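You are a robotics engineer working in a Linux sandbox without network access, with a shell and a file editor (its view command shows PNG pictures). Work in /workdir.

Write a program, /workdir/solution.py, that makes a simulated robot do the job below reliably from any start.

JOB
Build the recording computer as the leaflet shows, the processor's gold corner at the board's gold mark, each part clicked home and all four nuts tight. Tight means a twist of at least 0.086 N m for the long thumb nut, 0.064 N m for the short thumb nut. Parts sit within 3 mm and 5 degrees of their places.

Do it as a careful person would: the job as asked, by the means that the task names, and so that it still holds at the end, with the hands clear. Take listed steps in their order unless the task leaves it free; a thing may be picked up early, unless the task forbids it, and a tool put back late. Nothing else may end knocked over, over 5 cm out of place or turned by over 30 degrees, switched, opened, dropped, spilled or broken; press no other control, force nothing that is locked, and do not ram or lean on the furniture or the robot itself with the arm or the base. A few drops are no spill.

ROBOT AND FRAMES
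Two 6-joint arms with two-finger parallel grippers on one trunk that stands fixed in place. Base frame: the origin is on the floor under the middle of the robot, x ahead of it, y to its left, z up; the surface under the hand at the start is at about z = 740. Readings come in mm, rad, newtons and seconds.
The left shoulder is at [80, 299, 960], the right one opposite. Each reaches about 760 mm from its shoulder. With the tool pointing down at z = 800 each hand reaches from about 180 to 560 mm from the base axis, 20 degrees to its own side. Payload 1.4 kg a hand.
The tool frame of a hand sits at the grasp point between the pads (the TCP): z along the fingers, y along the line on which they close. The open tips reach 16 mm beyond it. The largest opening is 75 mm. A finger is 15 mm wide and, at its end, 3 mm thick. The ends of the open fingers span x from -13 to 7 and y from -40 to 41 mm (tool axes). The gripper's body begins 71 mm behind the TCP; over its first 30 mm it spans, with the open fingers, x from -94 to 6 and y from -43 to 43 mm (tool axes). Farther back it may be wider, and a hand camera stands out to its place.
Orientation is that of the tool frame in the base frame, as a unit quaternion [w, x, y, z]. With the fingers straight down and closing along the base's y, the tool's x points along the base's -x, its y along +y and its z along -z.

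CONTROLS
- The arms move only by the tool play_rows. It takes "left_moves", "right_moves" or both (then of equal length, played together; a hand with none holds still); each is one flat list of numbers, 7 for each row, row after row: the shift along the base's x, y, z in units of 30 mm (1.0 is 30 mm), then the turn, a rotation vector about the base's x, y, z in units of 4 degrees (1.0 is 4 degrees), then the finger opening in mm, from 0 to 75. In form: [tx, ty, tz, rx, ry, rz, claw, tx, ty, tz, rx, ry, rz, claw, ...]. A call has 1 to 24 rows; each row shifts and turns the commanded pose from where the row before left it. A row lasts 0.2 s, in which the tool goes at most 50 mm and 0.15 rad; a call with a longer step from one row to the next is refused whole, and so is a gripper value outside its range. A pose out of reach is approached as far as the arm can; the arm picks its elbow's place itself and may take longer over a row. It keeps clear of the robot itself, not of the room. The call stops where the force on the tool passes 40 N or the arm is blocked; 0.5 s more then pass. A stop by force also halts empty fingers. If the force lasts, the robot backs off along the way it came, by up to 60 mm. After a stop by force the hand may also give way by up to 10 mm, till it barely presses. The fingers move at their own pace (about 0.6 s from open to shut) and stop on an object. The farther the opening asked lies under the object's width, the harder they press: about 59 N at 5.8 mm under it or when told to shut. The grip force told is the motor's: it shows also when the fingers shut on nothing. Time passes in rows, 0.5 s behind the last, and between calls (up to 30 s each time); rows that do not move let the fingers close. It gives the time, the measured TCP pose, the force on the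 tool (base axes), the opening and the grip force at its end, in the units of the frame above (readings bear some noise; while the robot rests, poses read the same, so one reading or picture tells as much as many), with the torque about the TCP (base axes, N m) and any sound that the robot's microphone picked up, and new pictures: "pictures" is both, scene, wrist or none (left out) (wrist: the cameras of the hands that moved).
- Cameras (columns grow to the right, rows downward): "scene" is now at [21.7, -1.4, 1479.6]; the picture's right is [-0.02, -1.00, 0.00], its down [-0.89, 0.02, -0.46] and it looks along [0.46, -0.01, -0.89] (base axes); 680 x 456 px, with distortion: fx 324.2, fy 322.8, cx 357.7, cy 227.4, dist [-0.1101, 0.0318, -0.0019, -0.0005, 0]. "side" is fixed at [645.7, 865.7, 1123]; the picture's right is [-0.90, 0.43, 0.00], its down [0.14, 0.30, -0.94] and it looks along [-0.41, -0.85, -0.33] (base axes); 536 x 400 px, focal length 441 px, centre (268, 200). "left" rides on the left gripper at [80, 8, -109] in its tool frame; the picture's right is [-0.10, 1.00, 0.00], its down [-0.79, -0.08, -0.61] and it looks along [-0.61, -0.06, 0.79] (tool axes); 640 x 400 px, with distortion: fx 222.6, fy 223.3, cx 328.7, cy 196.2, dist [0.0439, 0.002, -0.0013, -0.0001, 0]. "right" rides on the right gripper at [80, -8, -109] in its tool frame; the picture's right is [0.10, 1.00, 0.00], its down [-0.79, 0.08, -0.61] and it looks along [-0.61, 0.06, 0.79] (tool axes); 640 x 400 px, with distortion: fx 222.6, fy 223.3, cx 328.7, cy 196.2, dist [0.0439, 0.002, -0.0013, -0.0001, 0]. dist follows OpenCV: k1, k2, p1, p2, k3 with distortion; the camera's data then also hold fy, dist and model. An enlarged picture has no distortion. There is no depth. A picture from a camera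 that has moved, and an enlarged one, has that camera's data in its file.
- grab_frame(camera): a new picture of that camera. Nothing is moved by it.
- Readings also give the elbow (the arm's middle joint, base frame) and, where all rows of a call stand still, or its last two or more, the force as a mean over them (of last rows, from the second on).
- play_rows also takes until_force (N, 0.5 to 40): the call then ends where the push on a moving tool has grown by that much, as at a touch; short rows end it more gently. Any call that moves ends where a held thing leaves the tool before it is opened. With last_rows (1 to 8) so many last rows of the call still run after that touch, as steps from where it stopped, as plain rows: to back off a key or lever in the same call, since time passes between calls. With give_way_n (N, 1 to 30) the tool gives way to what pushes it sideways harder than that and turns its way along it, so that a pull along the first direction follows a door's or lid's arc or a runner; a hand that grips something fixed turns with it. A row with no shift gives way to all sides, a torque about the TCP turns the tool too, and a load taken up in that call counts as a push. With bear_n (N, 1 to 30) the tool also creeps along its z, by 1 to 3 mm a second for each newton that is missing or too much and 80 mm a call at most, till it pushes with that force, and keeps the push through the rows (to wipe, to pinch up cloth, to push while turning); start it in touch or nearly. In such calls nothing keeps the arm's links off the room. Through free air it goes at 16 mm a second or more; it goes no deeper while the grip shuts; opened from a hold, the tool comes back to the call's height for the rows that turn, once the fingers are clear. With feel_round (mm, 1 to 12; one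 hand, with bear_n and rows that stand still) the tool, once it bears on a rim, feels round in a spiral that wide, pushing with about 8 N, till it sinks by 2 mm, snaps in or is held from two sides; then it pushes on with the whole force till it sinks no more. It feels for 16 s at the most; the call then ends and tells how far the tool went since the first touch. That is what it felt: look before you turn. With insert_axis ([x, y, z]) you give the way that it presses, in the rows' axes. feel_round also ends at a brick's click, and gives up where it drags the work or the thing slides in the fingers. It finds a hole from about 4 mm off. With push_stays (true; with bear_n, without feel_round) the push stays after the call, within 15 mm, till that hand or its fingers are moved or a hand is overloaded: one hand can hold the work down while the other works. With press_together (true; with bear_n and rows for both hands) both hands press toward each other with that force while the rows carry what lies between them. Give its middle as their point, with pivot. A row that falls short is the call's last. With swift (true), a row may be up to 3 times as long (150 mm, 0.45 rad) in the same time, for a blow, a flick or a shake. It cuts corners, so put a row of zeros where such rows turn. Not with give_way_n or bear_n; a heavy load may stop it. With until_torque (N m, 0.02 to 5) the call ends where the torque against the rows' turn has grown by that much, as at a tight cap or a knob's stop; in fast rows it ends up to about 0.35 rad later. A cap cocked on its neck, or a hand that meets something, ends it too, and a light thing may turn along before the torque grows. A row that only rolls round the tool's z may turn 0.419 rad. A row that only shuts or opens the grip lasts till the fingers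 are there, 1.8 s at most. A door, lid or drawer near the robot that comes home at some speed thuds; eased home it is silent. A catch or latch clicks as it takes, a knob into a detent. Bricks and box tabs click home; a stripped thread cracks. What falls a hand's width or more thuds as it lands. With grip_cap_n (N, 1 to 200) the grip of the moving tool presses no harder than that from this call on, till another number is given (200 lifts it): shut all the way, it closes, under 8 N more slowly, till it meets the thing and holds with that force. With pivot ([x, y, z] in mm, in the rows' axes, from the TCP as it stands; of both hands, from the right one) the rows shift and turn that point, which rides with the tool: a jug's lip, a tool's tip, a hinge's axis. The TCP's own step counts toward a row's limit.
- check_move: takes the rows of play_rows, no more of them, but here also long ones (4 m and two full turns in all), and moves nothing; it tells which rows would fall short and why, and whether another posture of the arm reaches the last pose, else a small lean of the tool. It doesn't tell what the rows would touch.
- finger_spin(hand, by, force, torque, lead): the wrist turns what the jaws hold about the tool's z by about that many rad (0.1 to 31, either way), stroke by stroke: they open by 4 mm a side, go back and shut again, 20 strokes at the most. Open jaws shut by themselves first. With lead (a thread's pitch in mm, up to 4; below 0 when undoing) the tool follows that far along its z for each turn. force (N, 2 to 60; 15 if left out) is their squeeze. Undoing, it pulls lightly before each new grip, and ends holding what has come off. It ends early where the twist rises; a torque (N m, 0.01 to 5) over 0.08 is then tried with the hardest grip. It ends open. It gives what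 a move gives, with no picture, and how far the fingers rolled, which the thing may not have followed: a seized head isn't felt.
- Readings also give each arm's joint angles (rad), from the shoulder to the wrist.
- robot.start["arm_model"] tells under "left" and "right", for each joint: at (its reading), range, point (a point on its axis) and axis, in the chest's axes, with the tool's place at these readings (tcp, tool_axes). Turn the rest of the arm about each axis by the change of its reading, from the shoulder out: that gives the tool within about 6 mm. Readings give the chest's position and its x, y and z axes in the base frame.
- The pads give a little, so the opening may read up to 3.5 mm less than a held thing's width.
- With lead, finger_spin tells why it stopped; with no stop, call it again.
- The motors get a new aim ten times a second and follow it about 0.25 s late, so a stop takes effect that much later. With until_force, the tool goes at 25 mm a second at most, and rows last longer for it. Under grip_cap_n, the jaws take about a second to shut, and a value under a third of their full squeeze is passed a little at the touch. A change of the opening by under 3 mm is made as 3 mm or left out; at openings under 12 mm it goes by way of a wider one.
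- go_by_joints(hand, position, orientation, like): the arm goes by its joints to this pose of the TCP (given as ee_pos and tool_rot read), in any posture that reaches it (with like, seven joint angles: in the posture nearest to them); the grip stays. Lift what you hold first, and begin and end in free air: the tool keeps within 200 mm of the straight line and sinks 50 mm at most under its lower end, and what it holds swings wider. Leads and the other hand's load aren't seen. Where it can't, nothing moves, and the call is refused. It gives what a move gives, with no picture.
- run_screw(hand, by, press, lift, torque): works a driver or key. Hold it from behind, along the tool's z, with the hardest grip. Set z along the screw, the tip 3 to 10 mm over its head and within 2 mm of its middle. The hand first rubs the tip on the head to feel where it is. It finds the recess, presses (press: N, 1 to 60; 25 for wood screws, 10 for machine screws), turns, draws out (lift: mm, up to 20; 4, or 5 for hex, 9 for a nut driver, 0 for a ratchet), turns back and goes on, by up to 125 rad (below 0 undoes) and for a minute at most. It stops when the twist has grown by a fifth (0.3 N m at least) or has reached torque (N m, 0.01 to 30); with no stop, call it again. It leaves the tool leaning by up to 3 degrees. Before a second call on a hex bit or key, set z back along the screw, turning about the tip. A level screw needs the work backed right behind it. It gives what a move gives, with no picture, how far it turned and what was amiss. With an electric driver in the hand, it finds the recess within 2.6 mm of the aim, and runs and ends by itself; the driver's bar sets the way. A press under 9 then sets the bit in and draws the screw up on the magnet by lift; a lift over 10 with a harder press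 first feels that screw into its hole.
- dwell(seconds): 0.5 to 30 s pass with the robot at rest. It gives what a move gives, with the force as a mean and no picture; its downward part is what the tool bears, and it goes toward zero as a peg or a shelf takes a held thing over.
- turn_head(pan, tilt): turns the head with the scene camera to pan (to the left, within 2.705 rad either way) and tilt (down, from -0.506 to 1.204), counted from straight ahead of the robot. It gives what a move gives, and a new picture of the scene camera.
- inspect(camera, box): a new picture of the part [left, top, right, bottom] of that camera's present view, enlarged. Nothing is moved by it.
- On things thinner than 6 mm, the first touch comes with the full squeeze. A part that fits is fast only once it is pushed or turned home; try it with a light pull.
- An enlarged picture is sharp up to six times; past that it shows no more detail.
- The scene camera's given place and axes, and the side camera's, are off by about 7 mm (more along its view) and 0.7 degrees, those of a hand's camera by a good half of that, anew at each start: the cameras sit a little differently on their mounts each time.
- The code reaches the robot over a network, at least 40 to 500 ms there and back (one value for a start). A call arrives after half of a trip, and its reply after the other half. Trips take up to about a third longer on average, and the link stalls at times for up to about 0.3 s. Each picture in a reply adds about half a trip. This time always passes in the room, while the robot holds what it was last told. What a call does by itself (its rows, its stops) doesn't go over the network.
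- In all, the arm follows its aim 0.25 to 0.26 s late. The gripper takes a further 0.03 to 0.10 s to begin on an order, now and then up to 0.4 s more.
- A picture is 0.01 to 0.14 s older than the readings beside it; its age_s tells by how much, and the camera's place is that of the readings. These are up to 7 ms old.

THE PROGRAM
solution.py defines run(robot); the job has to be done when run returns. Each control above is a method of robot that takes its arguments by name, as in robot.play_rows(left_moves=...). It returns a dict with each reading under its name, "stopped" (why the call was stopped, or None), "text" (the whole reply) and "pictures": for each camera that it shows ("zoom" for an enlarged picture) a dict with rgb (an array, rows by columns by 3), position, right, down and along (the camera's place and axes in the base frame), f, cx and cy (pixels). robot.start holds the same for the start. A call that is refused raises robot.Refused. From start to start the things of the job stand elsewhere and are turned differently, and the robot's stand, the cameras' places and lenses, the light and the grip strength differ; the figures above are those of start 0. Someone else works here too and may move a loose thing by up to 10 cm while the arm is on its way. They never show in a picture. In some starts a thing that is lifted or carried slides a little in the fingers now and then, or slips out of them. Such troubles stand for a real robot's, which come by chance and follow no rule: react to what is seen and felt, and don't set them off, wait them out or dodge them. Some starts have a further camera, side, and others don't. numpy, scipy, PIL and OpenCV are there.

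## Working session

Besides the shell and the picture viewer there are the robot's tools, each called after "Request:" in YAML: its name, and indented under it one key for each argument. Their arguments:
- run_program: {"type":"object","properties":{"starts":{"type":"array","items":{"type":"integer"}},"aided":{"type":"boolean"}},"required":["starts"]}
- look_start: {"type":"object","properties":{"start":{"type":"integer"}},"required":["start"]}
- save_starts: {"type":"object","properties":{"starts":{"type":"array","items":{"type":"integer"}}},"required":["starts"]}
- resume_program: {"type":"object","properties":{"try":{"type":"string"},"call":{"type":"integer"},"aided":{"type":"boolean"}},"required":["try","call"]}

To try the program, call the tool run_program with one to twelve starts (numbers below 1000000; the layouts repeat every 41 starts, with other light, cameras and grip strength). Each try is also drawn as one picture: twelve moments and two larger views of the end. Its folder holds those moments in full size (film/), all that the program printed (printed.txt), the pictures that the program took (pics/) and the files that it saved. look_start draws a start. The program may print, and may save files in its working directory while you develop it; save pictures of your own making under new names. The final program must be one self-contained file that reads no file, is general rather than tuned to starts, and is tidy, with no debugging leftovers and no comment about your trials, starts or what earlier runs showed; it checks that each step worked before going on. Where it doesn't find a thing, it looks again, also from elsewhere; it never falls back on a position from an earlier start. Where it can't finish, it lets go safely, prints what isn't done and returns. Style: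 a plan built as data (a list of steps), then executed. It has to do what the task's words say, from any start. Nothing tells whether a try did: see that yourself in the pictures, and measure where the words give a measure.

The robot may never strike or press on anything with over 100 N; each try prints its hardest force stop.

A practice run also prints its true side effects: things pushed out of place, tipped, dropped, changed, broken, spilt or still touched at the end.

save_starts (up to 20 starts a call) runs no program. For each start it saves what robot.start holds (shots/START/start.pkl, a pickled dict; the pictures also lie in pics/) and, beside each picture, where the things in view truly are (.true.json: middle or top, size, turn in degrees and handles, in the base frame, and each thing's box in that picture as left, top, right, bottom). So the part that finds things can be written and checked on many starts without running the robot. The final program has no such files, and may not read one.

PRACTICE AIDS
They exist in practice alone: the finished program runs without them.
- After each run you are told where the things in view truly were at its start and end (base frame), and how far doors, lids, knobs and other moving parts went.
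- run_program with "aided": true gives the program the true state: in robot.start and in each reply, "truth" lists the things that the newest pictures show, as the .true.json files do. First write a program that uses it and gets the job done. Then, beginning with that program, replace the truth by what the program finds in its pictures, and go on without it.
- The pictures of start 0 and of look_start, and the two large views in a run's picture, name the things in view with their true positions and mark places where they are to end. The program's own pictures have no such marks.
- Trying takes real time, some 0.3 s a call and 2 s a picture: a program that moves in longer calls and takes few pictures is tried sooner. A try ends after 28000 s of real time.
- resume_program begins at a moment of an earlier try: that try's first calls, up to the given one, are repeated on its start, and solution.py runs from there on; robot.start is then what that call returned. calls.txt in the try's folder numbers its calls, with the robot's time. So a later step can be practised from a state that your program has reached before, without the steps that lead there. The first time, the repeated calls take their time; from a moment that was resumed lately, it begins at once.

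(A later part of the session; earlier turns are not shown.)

```bash
cd /workdir; ls; wc -l src/*.py dev/*.py
```

```text
ck
dev
pics
runs
shots
solution.py
src
start0
v
   235 src/a_geometry.py
   277 src/b_models.py
   415 src/c_vision.py
   138 src/d_finding.py
   288 src/e_arm.py
   100 src/f_bench.py
   218 src/g_planning.py
    17 dev/ba.py
    42 dev/ba1.py
    75 dev/base.py
    51 dev/hook.py
    14 dev/lib.py
    35 dev/m_arm.py
    18 dev/m_board.py
    34 dev/m_board2.py
    45 dev/m_finger.py
    12 dev/m_grip.py
    33 dev/m_parts.py
    29 dev/m_world.py
    55 dev/meas.py
    55 dev/meas_old.py
     6 dev/ov.py
    16 dev/sheet.py
    20 dev/survey_script.py
    10 dev/t1.py
    21 dev/t_find.py
    15 dev/t_loc.py
    20 dev/t_plan.py
    15 dev/x1.py
    92 dev/x2.py
  2401 total
```

```bash
cd /workdir; cat src/a_geometry.py src/b_models.py
```

```text
import functools
import itertools
import math
from dataclasses import dataclass

import cv2
import numpy as np
from scipy.sparse.csgraph import dijkstra
from scipy.spatial import ConvexHull
from scipy.spatial.transform import Rotation

TABLE = 740.0
HANDS = {"left": -1, "right": 1}
X, Y, Z = np.eye(3)
PI = np.pi
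rad = np.radians
norm = np.linalg.norm


class Trouble(Exception):
    """A move or a step did not work as planned."""


# ---------------------------------------------------------------- poses (4 x 4, mm)

def shift(x=0.0, y=0.0, z=0.0):
    T = np.eye(4)
    T[:3, 3] = x, y, z
    return T


def turn(vector):
    T = np.eye(4)
    T[:3, :3] = cv2.Rodrigues(np.array(vector, float))[0]
    return T


def turn_of(T):
    return Rotation.from_matrix(T[:3, :3]).as_rotvec()


def at(T, point):
    """The pose T, moved to a point."""
    T = T.copy()
    T[:3, 3] = point
    return T


def axes(x, y, z, point=(0, 0, 0)):
    T = shift(*point)
    T[:3, :3] = np.array([x, y, z], float).T
    return T


def inv(T):
    return axes(*T[:3, :3], -T[:3, 3] @ T[:3, :3])


def apply(T, points):
    return np.asarray(points, float) @ T[:3, :3].T + T[:3, 3]


def nudged(T, step):
    """T turned about its own origin by step[:3] and shifted by step[3:], in the outer axes."""
    return at(turn(step[:3]) @ T, T[:3, 3] + step[3:])


def step_to(A, B):
    return np.r_[turn_of(B @ inv(A)), B[:3, 3] - A[:3, 3]]


def apart(A, B):
    """Distance in mm and angle in degrees between two poses."""
    step = step_to(A, B)
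    return norm(step[3:]), np.degrees(norm(step[:3]))


def unit(v):
    return v / np.maximum(norm(v, axis=-1, keepdims=True), 1e-9)


def yaw_of(T):
    return np.arctan2(T[1, 0], T[0, 0])


def flat(x, y, yaw, z=TABLE):
    return shift(x, y, z) @ turn(Z * yaw)


def swing(a, b):
    """The least turn that takes direction a to direction b."""
    return turn(unit(np.cross(a, b)) * np.arccos(np.clip(unit(a) @ unit(b), -1, 1)))


# ---------------------------------------------------------------- shapes

class Shape:
    """Convex solids for sight and clearance, edges for fitting, and coloured spots for telling things apart."""

    def __init__(self, spacing=2.5):
        self.spacing = spacing
        self.solids = []
        self.corners = []
        self.rollers = []
        self.wire = np.zeros((0, 3))
        self.edges = np.zeros((0, 7))
        self.spots = {}

    def _along(self, a, b):
        count = max(1, int(round(norm(b - a) / self.spacing)))
        return a + np.outer((np.arange(count) + 0.5) / count, b - a)

    def line(self, a, b, weight=1.0):
        a, b = np.array(a, float), np.array(b, float)
        if weight:
            rows = [np.r_[p, unit(b - a), weight] for p in self._along(a, b)]
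            self.edges = np.vstack([self.edges, rows])
        return self

    def loop(self, corners, weight=1.0):
        for a, b in zip(corners, np.roll(corners, 1, axis=0)):
            self.line(a, b, weight)
        return self

    def rect(self, xs, ys, z, weight=1.0):
        return self.loop([(xs[i], ys[j], z) for i, j in ((0, 0), (1, 0), (1, 1), (0, 1))], weight)

    def ring(self, x, y, z, radius, weight=1.0, frame=np.eye(4)):
        count = max(12, int(2 * PI * radius / self.spacing))
        a = np.arange(count) * 2 * PI / count
        points = np.c_[x + radius * np.cos(a), y + radius * np.sin(a), np.full(count, z)]
        tangents = np.c_[-np.sin(a), np.cos(a), 0 * a] @ frame[:3, :3].T
        if weight:
            self.edges = np.vstack([self.edges, np.c_[apply(frame, points), tangents, np.full(count, weight)]])
        return self

    def solid(self, corners):
        corners = np.array(corners, float)
        hull = ConvexHull(corners)
        middle = corners.mean(0)
        self.solids.append((np.unique(hull.equations.round(5), axis=0), middle, norm(corners - middle, axis=1).max()))
        self.corners.append(corners)
        wire = [corners[hull.vertices]]
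        for face, others, plane in zip(hull.simplices, hull.neighbors, hull.equations):
            for k, other in enumerate(others):
                a, b = np.delete(face, k)
                if tuple(plane) < tuple(hull.equations[other]) and plane[:3] @ hull.equations[other][:3] < 0.99:
                    wire.append(self._along(corners[a], corners[b]))
        self.wire = np.vstack([self.wire] + wire)
        return self

    def box(self, xs, ys, zs, top=1.0, sides=1.0, foot=1.0):
        """A box; top, sides and foot weigh its edges in a fit."""
        self.solid(list(itertools.product(xs, ys, zs)))
        self.rect(xs, ys, zs[1], top).rect(xs, ys, zs[0], foot)
        for x, y in itertools.product(xs, ys):
            self.line((x, y, zs[0]), (x, y, zs[1]), sides)
        return self

    def rod(self, x, y, radius, zs, top=1.0, sides=1.0, foot=1.0):
        a = np.arange(8) * PI / 4
        self.solid([(x + radius * np.cos(t), y + radius * np.sin(t), z) for t in a for z in zs])
        self.ring(x, y, zs[1], radius, top).ring(x, y, zs[0], radius, foot)
        if sides:
            self.rollers.append((self._along(np.array([x, y, zs[0]]), np.array([x, y, zs[1]])), radius, sides))
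        return self

    def paint(self, colour, xs, ys, zs, count=5):
        grid = [np.linspace(*span, count) if np.ndim(span) else [span] for span in (xs, ys, zs)]
        return self.dots(colour, list(itertools.product(*grid)))

    def dots(self, colour, points):
        self.spots[colour] = np.vstack([self.spots.get(colour, np.zeros((0, 3))), points])
        return self

    def outline(self, eye):
        """Edge points, their directions and weights as seen from an eye, with the flanks of rods."""
        rows = [self.edges]
        for axis, radius, weight in self.rollers:
            aside = unit(np.cross(Z, eye - axis[0])) * radius
            rows += [np.c_[axis + s * aside, np.tile(np.r_[Z, weight], (len(axis), 1))] for s in (1, -1)]
        return np.vstack(rows)

    def hides(self, eye, points, margin=-0.1):
        """Which points lie behind or in the shape, grown by a margin, as seen from an eye."""
        hidden = np.zeros(len(points), bool)
        length = norm(points - eye, axis=1)
        ways = (points - eye) / np.maximum(length, 1e-6)[:, None]
        for planes, middle, size in self.solids:
            depth = np.clip(ways @ (middle - eye), 0, length)
            near = np.flatnonzero(~hidden & (norm(eye + ways * depth[:, None] - middle, axis=1) < size + 2 * abs(margin)))
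            if len(near):
                rate = ways[near] @ planes[:, :3].T
                rate[abs(rate) < 1e-9] = 1e-9
                meet = (margin - planes[:, :3] @ eye - planes[:, 3]) / rate
                enter = np.where(rate < 0, meet, 0).max(1)
                leave = np.where(rate > 0, meet, np.inf).min(1)
                hidden[near] = (enter < leave) & (enter < length[near] - 0.2)
        return hidden

    def distance(self, points, enough):
        """The least distance from points to the shape, exact only below `enough`."""
        least = enough
        for planes, middle, size in self.solids:
            near = points[((points - middle) ** 2).sum(1) < (size + max(least, 0)) ** 2]
            if len(near):
                least = min(least, (near @ planes[:, :3].T + planes[:, 3]).max(1).min())
        return least

    def ball(self):
        if not hasattr(self, "_ball"):
            middle = (self.wire.max(0) + self.wire.min(0)) / 2
            self._ball = middle, norm(self.wire - middle, axis=1).max()
        return self._ball


def hidden(bodies, eye, points, margin=-0.1):
    """Which points are hidden by any of the bodies, given as (shape, pose)."""
    result = np.zeros(len(points), bool)
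    for shape, T in bodies:
        back = inv(T)
        result |= shape.hides(apply(back, eye), apply(back, points), margin)
    return result


def clearance(movers, bodies, enough=12.0):
    """The least gap between two lists of bodies, exact only below `enough`."""
    least = enough
    for (a, A), (b, B) in itertools.product(movers, bodies):
        (middle_a, size_a), (middle_b, size_b) = a.ball(), b.ball()
        if norm(apply(A, middle_a) - apply(B, middle_b)) < size_a + size_b + least:
            T = inv(B) @ A
            least = b.distance(apply(T, a.wire), least)
            least = a.distance(apply(inv(T), b.wire), least)
    return least
from a_geometry import *


# ---------------------------------------------------------------- the robot's own shapes

def pm(half, middle=0.0):
    return middle - half, middle + half


def finger_shape(side):
    """One finger, its inner face at y = 0."""
    shape = Shape(3.0)
    levels = ((16, -5, 3), (3, -17, 5.1), (-11, -33, 7.6), (-35, -72, 17), (-60, -100, 22))
    for pair in zip(levels, levels[1:]):
        shape.solid([(x, y, z) for z, back, thick in pair
                     for x, y in ((6.3, 0), (back, 0), (6.3, side * thick), (back, side * 0.6 * thick))])
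    return shape


def finger_outline(opening):
    """The edges of both fingers that the hand's camera sees."""
    shape = Shape(1.0)
    outer = ((3.06, 14.4), (4.93, 3.9), (6.5, -5.1), (7.6, -11.1), (10.06, -17.1), (13.4, -25.1))
    inner = ((6.3, 16), (-4.6, 16), (-7.7, 12.9), (-16.7, 2.9), (-23, -7.1))
    for side in (1, -1):
        y = side * opening / 2
        for chain in ([(6.3, y + side * t, z) for t, z in outer], [(x, y, z) for x, z in inner]):
            for a, b in zip(chain, chain[1:]):
                shape.line(a, b)
        shape.line((6.3, y + side * 0.4, 16), (6.3, y + side * 2.4, 16), 4)
    return shape


FINGERS = {side: finger_shape(side) for side in (1, -1)}
PALM = (Shape(8.0).box((-96, 8), pm(44), (-87, -58)).rod(-44, 0, 34, (-200, -85)).box((-85, 5), pm(40), (-280, -195))
        .box((-20, 70), pm(14), (-135, -115)).box((62, 100), pm(26), (-140, -104)))
FOREARM_SHAPE = Shape(15.0).rod(0, 0, 48, (-35, 280))
TRUNK = Shape(15.0).box((-100, 165), pm(432), (798, 866)).box((-100, 115), pm(250), (600, 800))
TABLE_TOP = Shape(400.0).box((0, 1200), pm(1000), (TABLE - 200, TABLE))


def finger_bodies(tool, opening):
    return [(shape, tool @ shift(y=side * opening / 2)) for side, shape in FINGERS.items()]


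def hand_bodies(tool, opening):
    return finger_bodies(tool, opening) + [(PALM, tool)]


# ---------------------------------------------------------------- the frame with its board; z = 0 is the table

BOARD_TOP = 26.4
MEMORY_SLOTS = [(x, 41.8) for x in (-82, 82, -104, 104)]
STUDS = [(x, 50) for x in (-52, 52)]
POSTS = [(-141, -58.2), (-141, -103.1)]
BAYS = [(145, 30), (173, 30)]


def frame_shape():
    shape = Shape(4.0).box((-156, 192), pm(130), (8.6, 12.6), foot=0.3).box(pm(122), pm(122), (24.8, BOARD_TOP), foot=0.3)

    def socket(xs, ys, top):
        shape.box(xs, ys, (BOARD_TOP, top), foot=0.5)

    for x, y in MEMORY_SLOTS:
        socket(pm(3.47, x), pm(71, y), 32.4)
    socket((-110.5, -19.5), pm(4.04, -58), 37.4)
    socket((-110.5, -83), pm(4.04, -103), 37.4)
    socket(pm(14, 82), pm(14, -82), 31.4)
    socket(pm(23.5), pm(23.5, 50), 31.4)
    for x, y in itertools.product((-18.5, 18.5), (31.5, 68.5)):
        shape.box(pm(5, x), pm(5, y), (31.4, 34.4), 0, 0, 0)
    for x, y in STUDS:
        shape.rod(x, y, 3.6, (BOARD_TOP, 40), 0.3, 0.3, 0).rod(x, y, 2, (40, 57), 0.3, 0.3, 0)
    for x, y in POSTS:
        shape.rod(x, y, 4.6, (12.6, 91.3), 0.5, 0.3, 0).rod(x, y, 2, (91.3, 102), 0.5, 0.3, 0)
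    for x, y in BAYS:
        shape.box(pm(8.1, x), pm(39.8, y), (12.6, 32.6))
    shape.box(pm(42), (84, 106), (BOARD_TOP, 37), 0, 0, 0)
    shape.paint("green", (-60, 60), (-115, -15), BOARD_TOP).paint("green", (-68, -30), (20, 80), BOARD_TOP, 3)
    return shape.paint("grey", (128, 186), (-124, -50), 12.6).paint("grey", (-152, -130), (-30, 124), 12.6)


# ---------------------------------------------------------------- the parts; z = 0 is a part's lowest point

def processor_shape():
    shape = Shape(1.5).box(pm(20), pm(20), (0, 2), sides=0, foot=0.5).box(pm(19.1), pm(19.1), (2, 6.2), foot=0.3)
    shape.line((-5.1, -19.1, 6.2), (-19.1, -5.1, 6.2), 3)
    shape.dots("gold", [(x - 17, y - 17, 6.2) for x in (0, 2, 4, 6) for y in (0, 2, 4, 6) if x + y < 8])
    return shape.paint("grey", (-5, 16), (-5, 16), 6.2)


def heat_sink_shape():
    shape = Shape().box(pm(60), pm(9), (4, 7), sides=0, foot=0.3).box(pm(28), pm(28), (7, 36.1), top=0.3)
    shape.box(pm(28), pm(28), (36.1, 41.1), foot=0).rect(pm(25.3), pm(25.3), 41.1).box(pm(18), pm(18), (0, 4), 0, 0, 0)
    for x in (-52, 52):
        shape.ring(x, 0, 7, 2.7).paint("grey", pm(4, 0.8 * x), pm(6), 7, 3)
    return shape.paint("grey", pm(23), pm(23), 41.1)


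def fan_shape():
    shape = Shape().box(pm(25), pm(25), (0, 20)).ring(0, 0, 20, 23.4, 0.5)
    shape.dots("blue", [(r * np.cos(a), r * np.sin(a), 20) for r in (12, 16, 19) for a in np.arange(16) * PI / 8])
    return shape.dots("grey", [(x, y, 20) for x in (-22, 22) for y in (-22, 22)] + [(0, 0, 20)])


def chip_cooler_shape():
    shape = Shape(2.0).box(pm(18), pm(18), (5.4, 21)).box(pm(10), pm(10), (0, 5.4), 0, 0, 0)
    return shape.paint("purple", pm(16), pm(16), 21, 7)


def nut_shape(height, colour):
    shape = Shape(1.5).rod(0, 0, 10, (height - 12, height), 1, 0.5, 0.4).rod(0, 0, 5.5, (0, height - 12), 0, 0.4, 0.5)
    shape.ring(0, 0, height, 2.25, 1.5).ring(0, 0, 0, 2.25, 1.5)
    around = [(np.cos(a), np.sin(a)) for a in np.arange(12) * PI / 6]
    rings = ((7, height), (4.5, height), (4, 0), (10, height - 6), (5.5, 0.5 * (height - 12)), (8, height - 12))
    return shape.dots(colour, [(r * c, r * s, z) for r, z in rings for c, s in around])


def memory_shape():
    shape = Shape(3.0).box(pm(3.3), pm(65.2), (6.8, 38.8)).box(pm(0.8), pm(66.7), (0, 6.8), 0, 0.3, 0.3)
    shape.rect(pm(2.4), pm(60), 39).paint("grey", 0, pm(56), 39, 12)
    for x, ys in itertools.product((-3.3, 3.3), ((-61, -25), (25, 61))):
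        shape.paint("red", x, ys, (16, 35), 4)
    return shape


def card_shape(length, tongue):
    """A card; x = 0 at the hole in its tab, y = 0 in its board."""
    shape = Shape(3.0).box((-7.8, 14.5), pm(8), (62.2, 63), 2, 0, 0).ring(0, 0, 63, 3).box((14.1, 15), (-14, 6.2), (9, 63))
    return shape.box((15, length), pm(0.8), (8.5, 61), foot=0.7).box((32.7, tongue), pm(0.8), (0, 8.5), 0, 1, 1)


def graphics_shape():
    shape = card_shape(165, 119.3).box((43, 157), (-15.8, -0.8), (11, 58.5), 0.7, 0.7, 0.7)
    shape.paint("grey", (25, 158), 0.8, (15, 55), 7).paint("grey", (48, 152), -15.8, (15, 55), 7)
    return shape.paint("grey", (48, 152), (-12, -4), 58.5)


def sound_shape():
    shape = card_shape(127, 55.8).box((54, 118), (-11, -0.8), (15, 54), 0.6, 0.6, 0.6)
    shape.box((15, 29), (-11, -0.8), (14, 54), 0.4, 0.4, 0.4)
    shape.paint("blue", (25, 122), 0.8, (15, 55), 7).paint("blue", (58, 114), -11, (18, 51), 6)
    return shape.paint("blue", (58, 114), (-9, -3), 54)


def drive_shape():
    shape = Shape(3.0).box(pm(3.5), pm(35), (0, 100), foot=0.5)
    shape.loop([(-3.55, y, z) for y, z in ((-27.6, 39.5), (27.6, 39.5), (27.6, 88.5), (-27.6, 88.5))])
    for y in (-1, 1):
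        shape.paint("orange", -3.5, pm(1.5, 24.5 * y), (43, 85), 4).paint("grey", -3.5, 31.5 * y, (30, 95))
    return shape.paint("orange", -3.5, pm(22), (42, 45), 4).paint("grey", 0, pm(30), 100, 8)


# ---------------------------------------------------------------- what else stands on the table

def pin_board_shape():
    shape = Shape(4.0).box(pm(100), pm(22), (0, 10), foot=0.5)
    for x in (-75, -25, 25, 75):
        shape.rod(x, 0, 2, (10, 20), 0.2, 0, 0)
    return shape


def leaflet_shape(height):
    """The leaflet on its stand, up to a height."""
    lean = 0.27 * height
    shape = Shape(5.0).solid([(x, y, z) for y in pm(210) for x, z in ((0, 0), (lean, height), (2.2 * lean, 0))])
    shape.line((-0.2, -210, 1), (-0.2, 210, 1))
    for y in pm(210):
        shape.line((-0.2, y, 1), (lean - 0.2, y, height), 3)
    return shape.paint("grey", 1.2, pm(204), 5, 40)


# ---------------------------------------------------------------- kinds of things

@dataclass(eq=False)
class Rest:
    """A way to lie: the side that points down, the height of what bears it, and how far it may stray from both."""
    down: np.ndarray
    height: float = 0.0
    degrees: float = 0.5
    mm: float = 1.0
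    rare: bool = False


@dataclass(eq=False)
class Grasp:
    pose: np.ndarray            # of the tool, in the part's frame
    width: float
    cost: float


def pinch(axis, width, points, cost=0.0):
    """Grasps that close along an axis at one of the points, the best point first, with the fingers at any angle."""
    first = np.roll(axis, 1)
    for point, sign, angle in itertools.product(points, (1, -1), rad(np.arange(0, 360, 15))):
        way = apply(turn(axis * angle), first)
        pose = axes(np.cross(sign * axis, way), sign * axis, way, point) @ shift(-0.7, 0, -12)
        yield Grasp(pose, width, cost + norm(np.subtract(point, points[0])) / 40)


@dataclass(eq=False)
class Kind:
    name: str
    shape: Shape
    colour: str                 # what gives it away in a picture
    folds: int                  # how many turns about its z leave it the same; 0 if it is round
    rests: list
    pinches: list = ()

    def resting(self, rest, yaw):
        """Its pose in that rest, with its middle over the origin."""
        T = turn(Z * yaw) @ (turn(Y * PI) if rest.down[2] > 0.99 else swing(rest.down, -Z))
        x, y, _ = apply(T, self.shape.ball()[0])
        return shift(-x, -y, TABLE + rest.height - apply(T, self.shape.wire)[:, 2].min()) @ T

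    def likenesses(self):
        """The turns that leave it the same."""
        return np.array([turn(Z * a) for a in np.linspace(0, 2 * PI, self.folds or 24, endpoint=False)])

    def grasps(self):
        """Its grasps in which nothing but the pads touches it."""
        body = [(self.shape, np.eye(4))]
        return [grasp for entry in self.pinches for grasp in pinch(*entry)
                if clearance(finger_bodies(grasp.pose, grasp.width + 2), body, 1) > 0
                and clearance([(PALM, grasp.pose)], body, 6) > 5]


def block(name, length, width, height):
    return Kind(name, Shape(4.0).box(pm(length / 2), pm(width / 2), (0, height), foot=0.5), "", 2, [Rest(-Z)])


def tumbled(*downs):
    return [Rest(down, 0, 3, 3, True) for down in downs]


def nut_rests(side):
    return [Rest(down, height, degrees, 1) for down, degrees in ((-Z, 0.5), (Z, 0.5), (side, 3)) for height in (0, 10)]


def upright(*heights):
    return [(0, 0, z) for z in heights]


CARD_RESTS = [Rest(-Z, 8, 2)] + [Rest(side * Y, 0, 6, 6) for side in (1, -1)] + [
    Rest(unit(side * Y + lean * Z), 3, 8, 6, True) for side in (1, -1) for lean in (0.3, -0.3)]

FRAME = Kind("frame", frame_shape(), "green", 1, [Rest(-Z, 8.6 + dz, 0.3, 15) for dz in (0, -14, 14)])
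LEAFLET_FOOT = Kind("leaflet", leaflet_shape(60), "", 1, [Rest(-Z)])
LEAFLET = Kind("leaflet", leaflet_shape(320), "", 1, [Rest(-Z)])
PIN_BOARD = Kind("pin board", pin_board_shape(), "", 2, [Rest(-Z)])
MEMORY_RACK = block("memory rack", 132, 151, 14)
CARD_RACK = block("card rack", 180, 122, 16)
STAND = block("stand", 140, 90, 18)
PROCESSOR = Kind("processor", processor_shape(), "gold", 1, [Rest(-Z, 26), Rest(-Z, 0, 0.5, 1, True)] + tumbled(Z),
                 [(axis, 40, upright(4.5, 6, 7.5)) for axis in (X, Y)])
HEAT_SINK = Kind("heat sink", heat_sink_shape(), "grey", 2, [Rest(-Z)] + tumbled(Z, Y),
                 [(axis, 56, upright(26, 33)) for axis in (X, Y)])
LONG_NUT = Kind("long nut", nut_shape(46, "grey"), "", 0, nut_rests(unit(X - 0.132 * Z)), [(Y, 20, upright(39))])
FAN = Kind("fan", fan_shape(), "blue", 4, [Rest(-Z)] + tumbled(X), [(X, 50, upright(12, 15))])
MEMORY = Kind("memory stick", memory_shape(), "red", 2, [Rest(-Z, 6.5, 3)] + tumbled(X),
              [(X, 6.6, [(0, y, z) for y in (0, 14, 35, 55) for z in (26, 32)]), (Z, 39, [(0, 0, 19.5), (0, 35, 19.5)], 1)])
CHIP_COOLER = Kind("chip cooler", chip_cooler_shape(), "purple", 4, [Rest(-Z)] + tumbled(X), [(X, 36, upright(12, 15))])
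GRAPHICS = Kind("graphics card", graphics_shape(), "grey", 1, CARD_RESTS,
                [(Y, 16.6, [(x, -7.5, z) for x, z in ((76, 44), (60, 44), (95, 44), (120, 44), (145, 35))]),
                 (Z, 61, [(x, y, 30.5) for x in (90, 65, 112) for y in (0, -4)], 0.3),
                 (Z, 47.5, [(x, -8, 34.75) for x in (90, 65, 120)], 0.3)])
SOUND = Kind("sound card", sound_shape(), "blue", 1, CARD_RESTS,
             [(Y, 11.8, [(x, -5.1, z) for x, z in ((62, 44), (80, 44), (105, 35))]), (Y, 1.6, [(42, 0, 50)]),
              (Z, 52.5, [(x, y, 34.75) for x in (70, 100) for y in (0, -4)], 0.3),
              (Z, 39, [(x, -7, 34.5) for x in (70, 100)], 0.3)])
SHORT_NUT = Kind("short nut", nut_shape(17, "gold"), "gold", 0, nut_rests(X), [(Y, 20, upright(10, 12.5))])
DRIVE = Kind("drive", drive_shape(), "orange", 1, [Rest(-Z, 5, 2)] + tumbled(X, -X),
             [(X, 7, [(0, 0, 80), (0, 0, 90), (0, 20, 80), (0, -20, 80), (0, 20, 50), (0, -20, 50), (0, 0, 20)]),
              (Y, 70, upright(80, 50), 1.5)])
```

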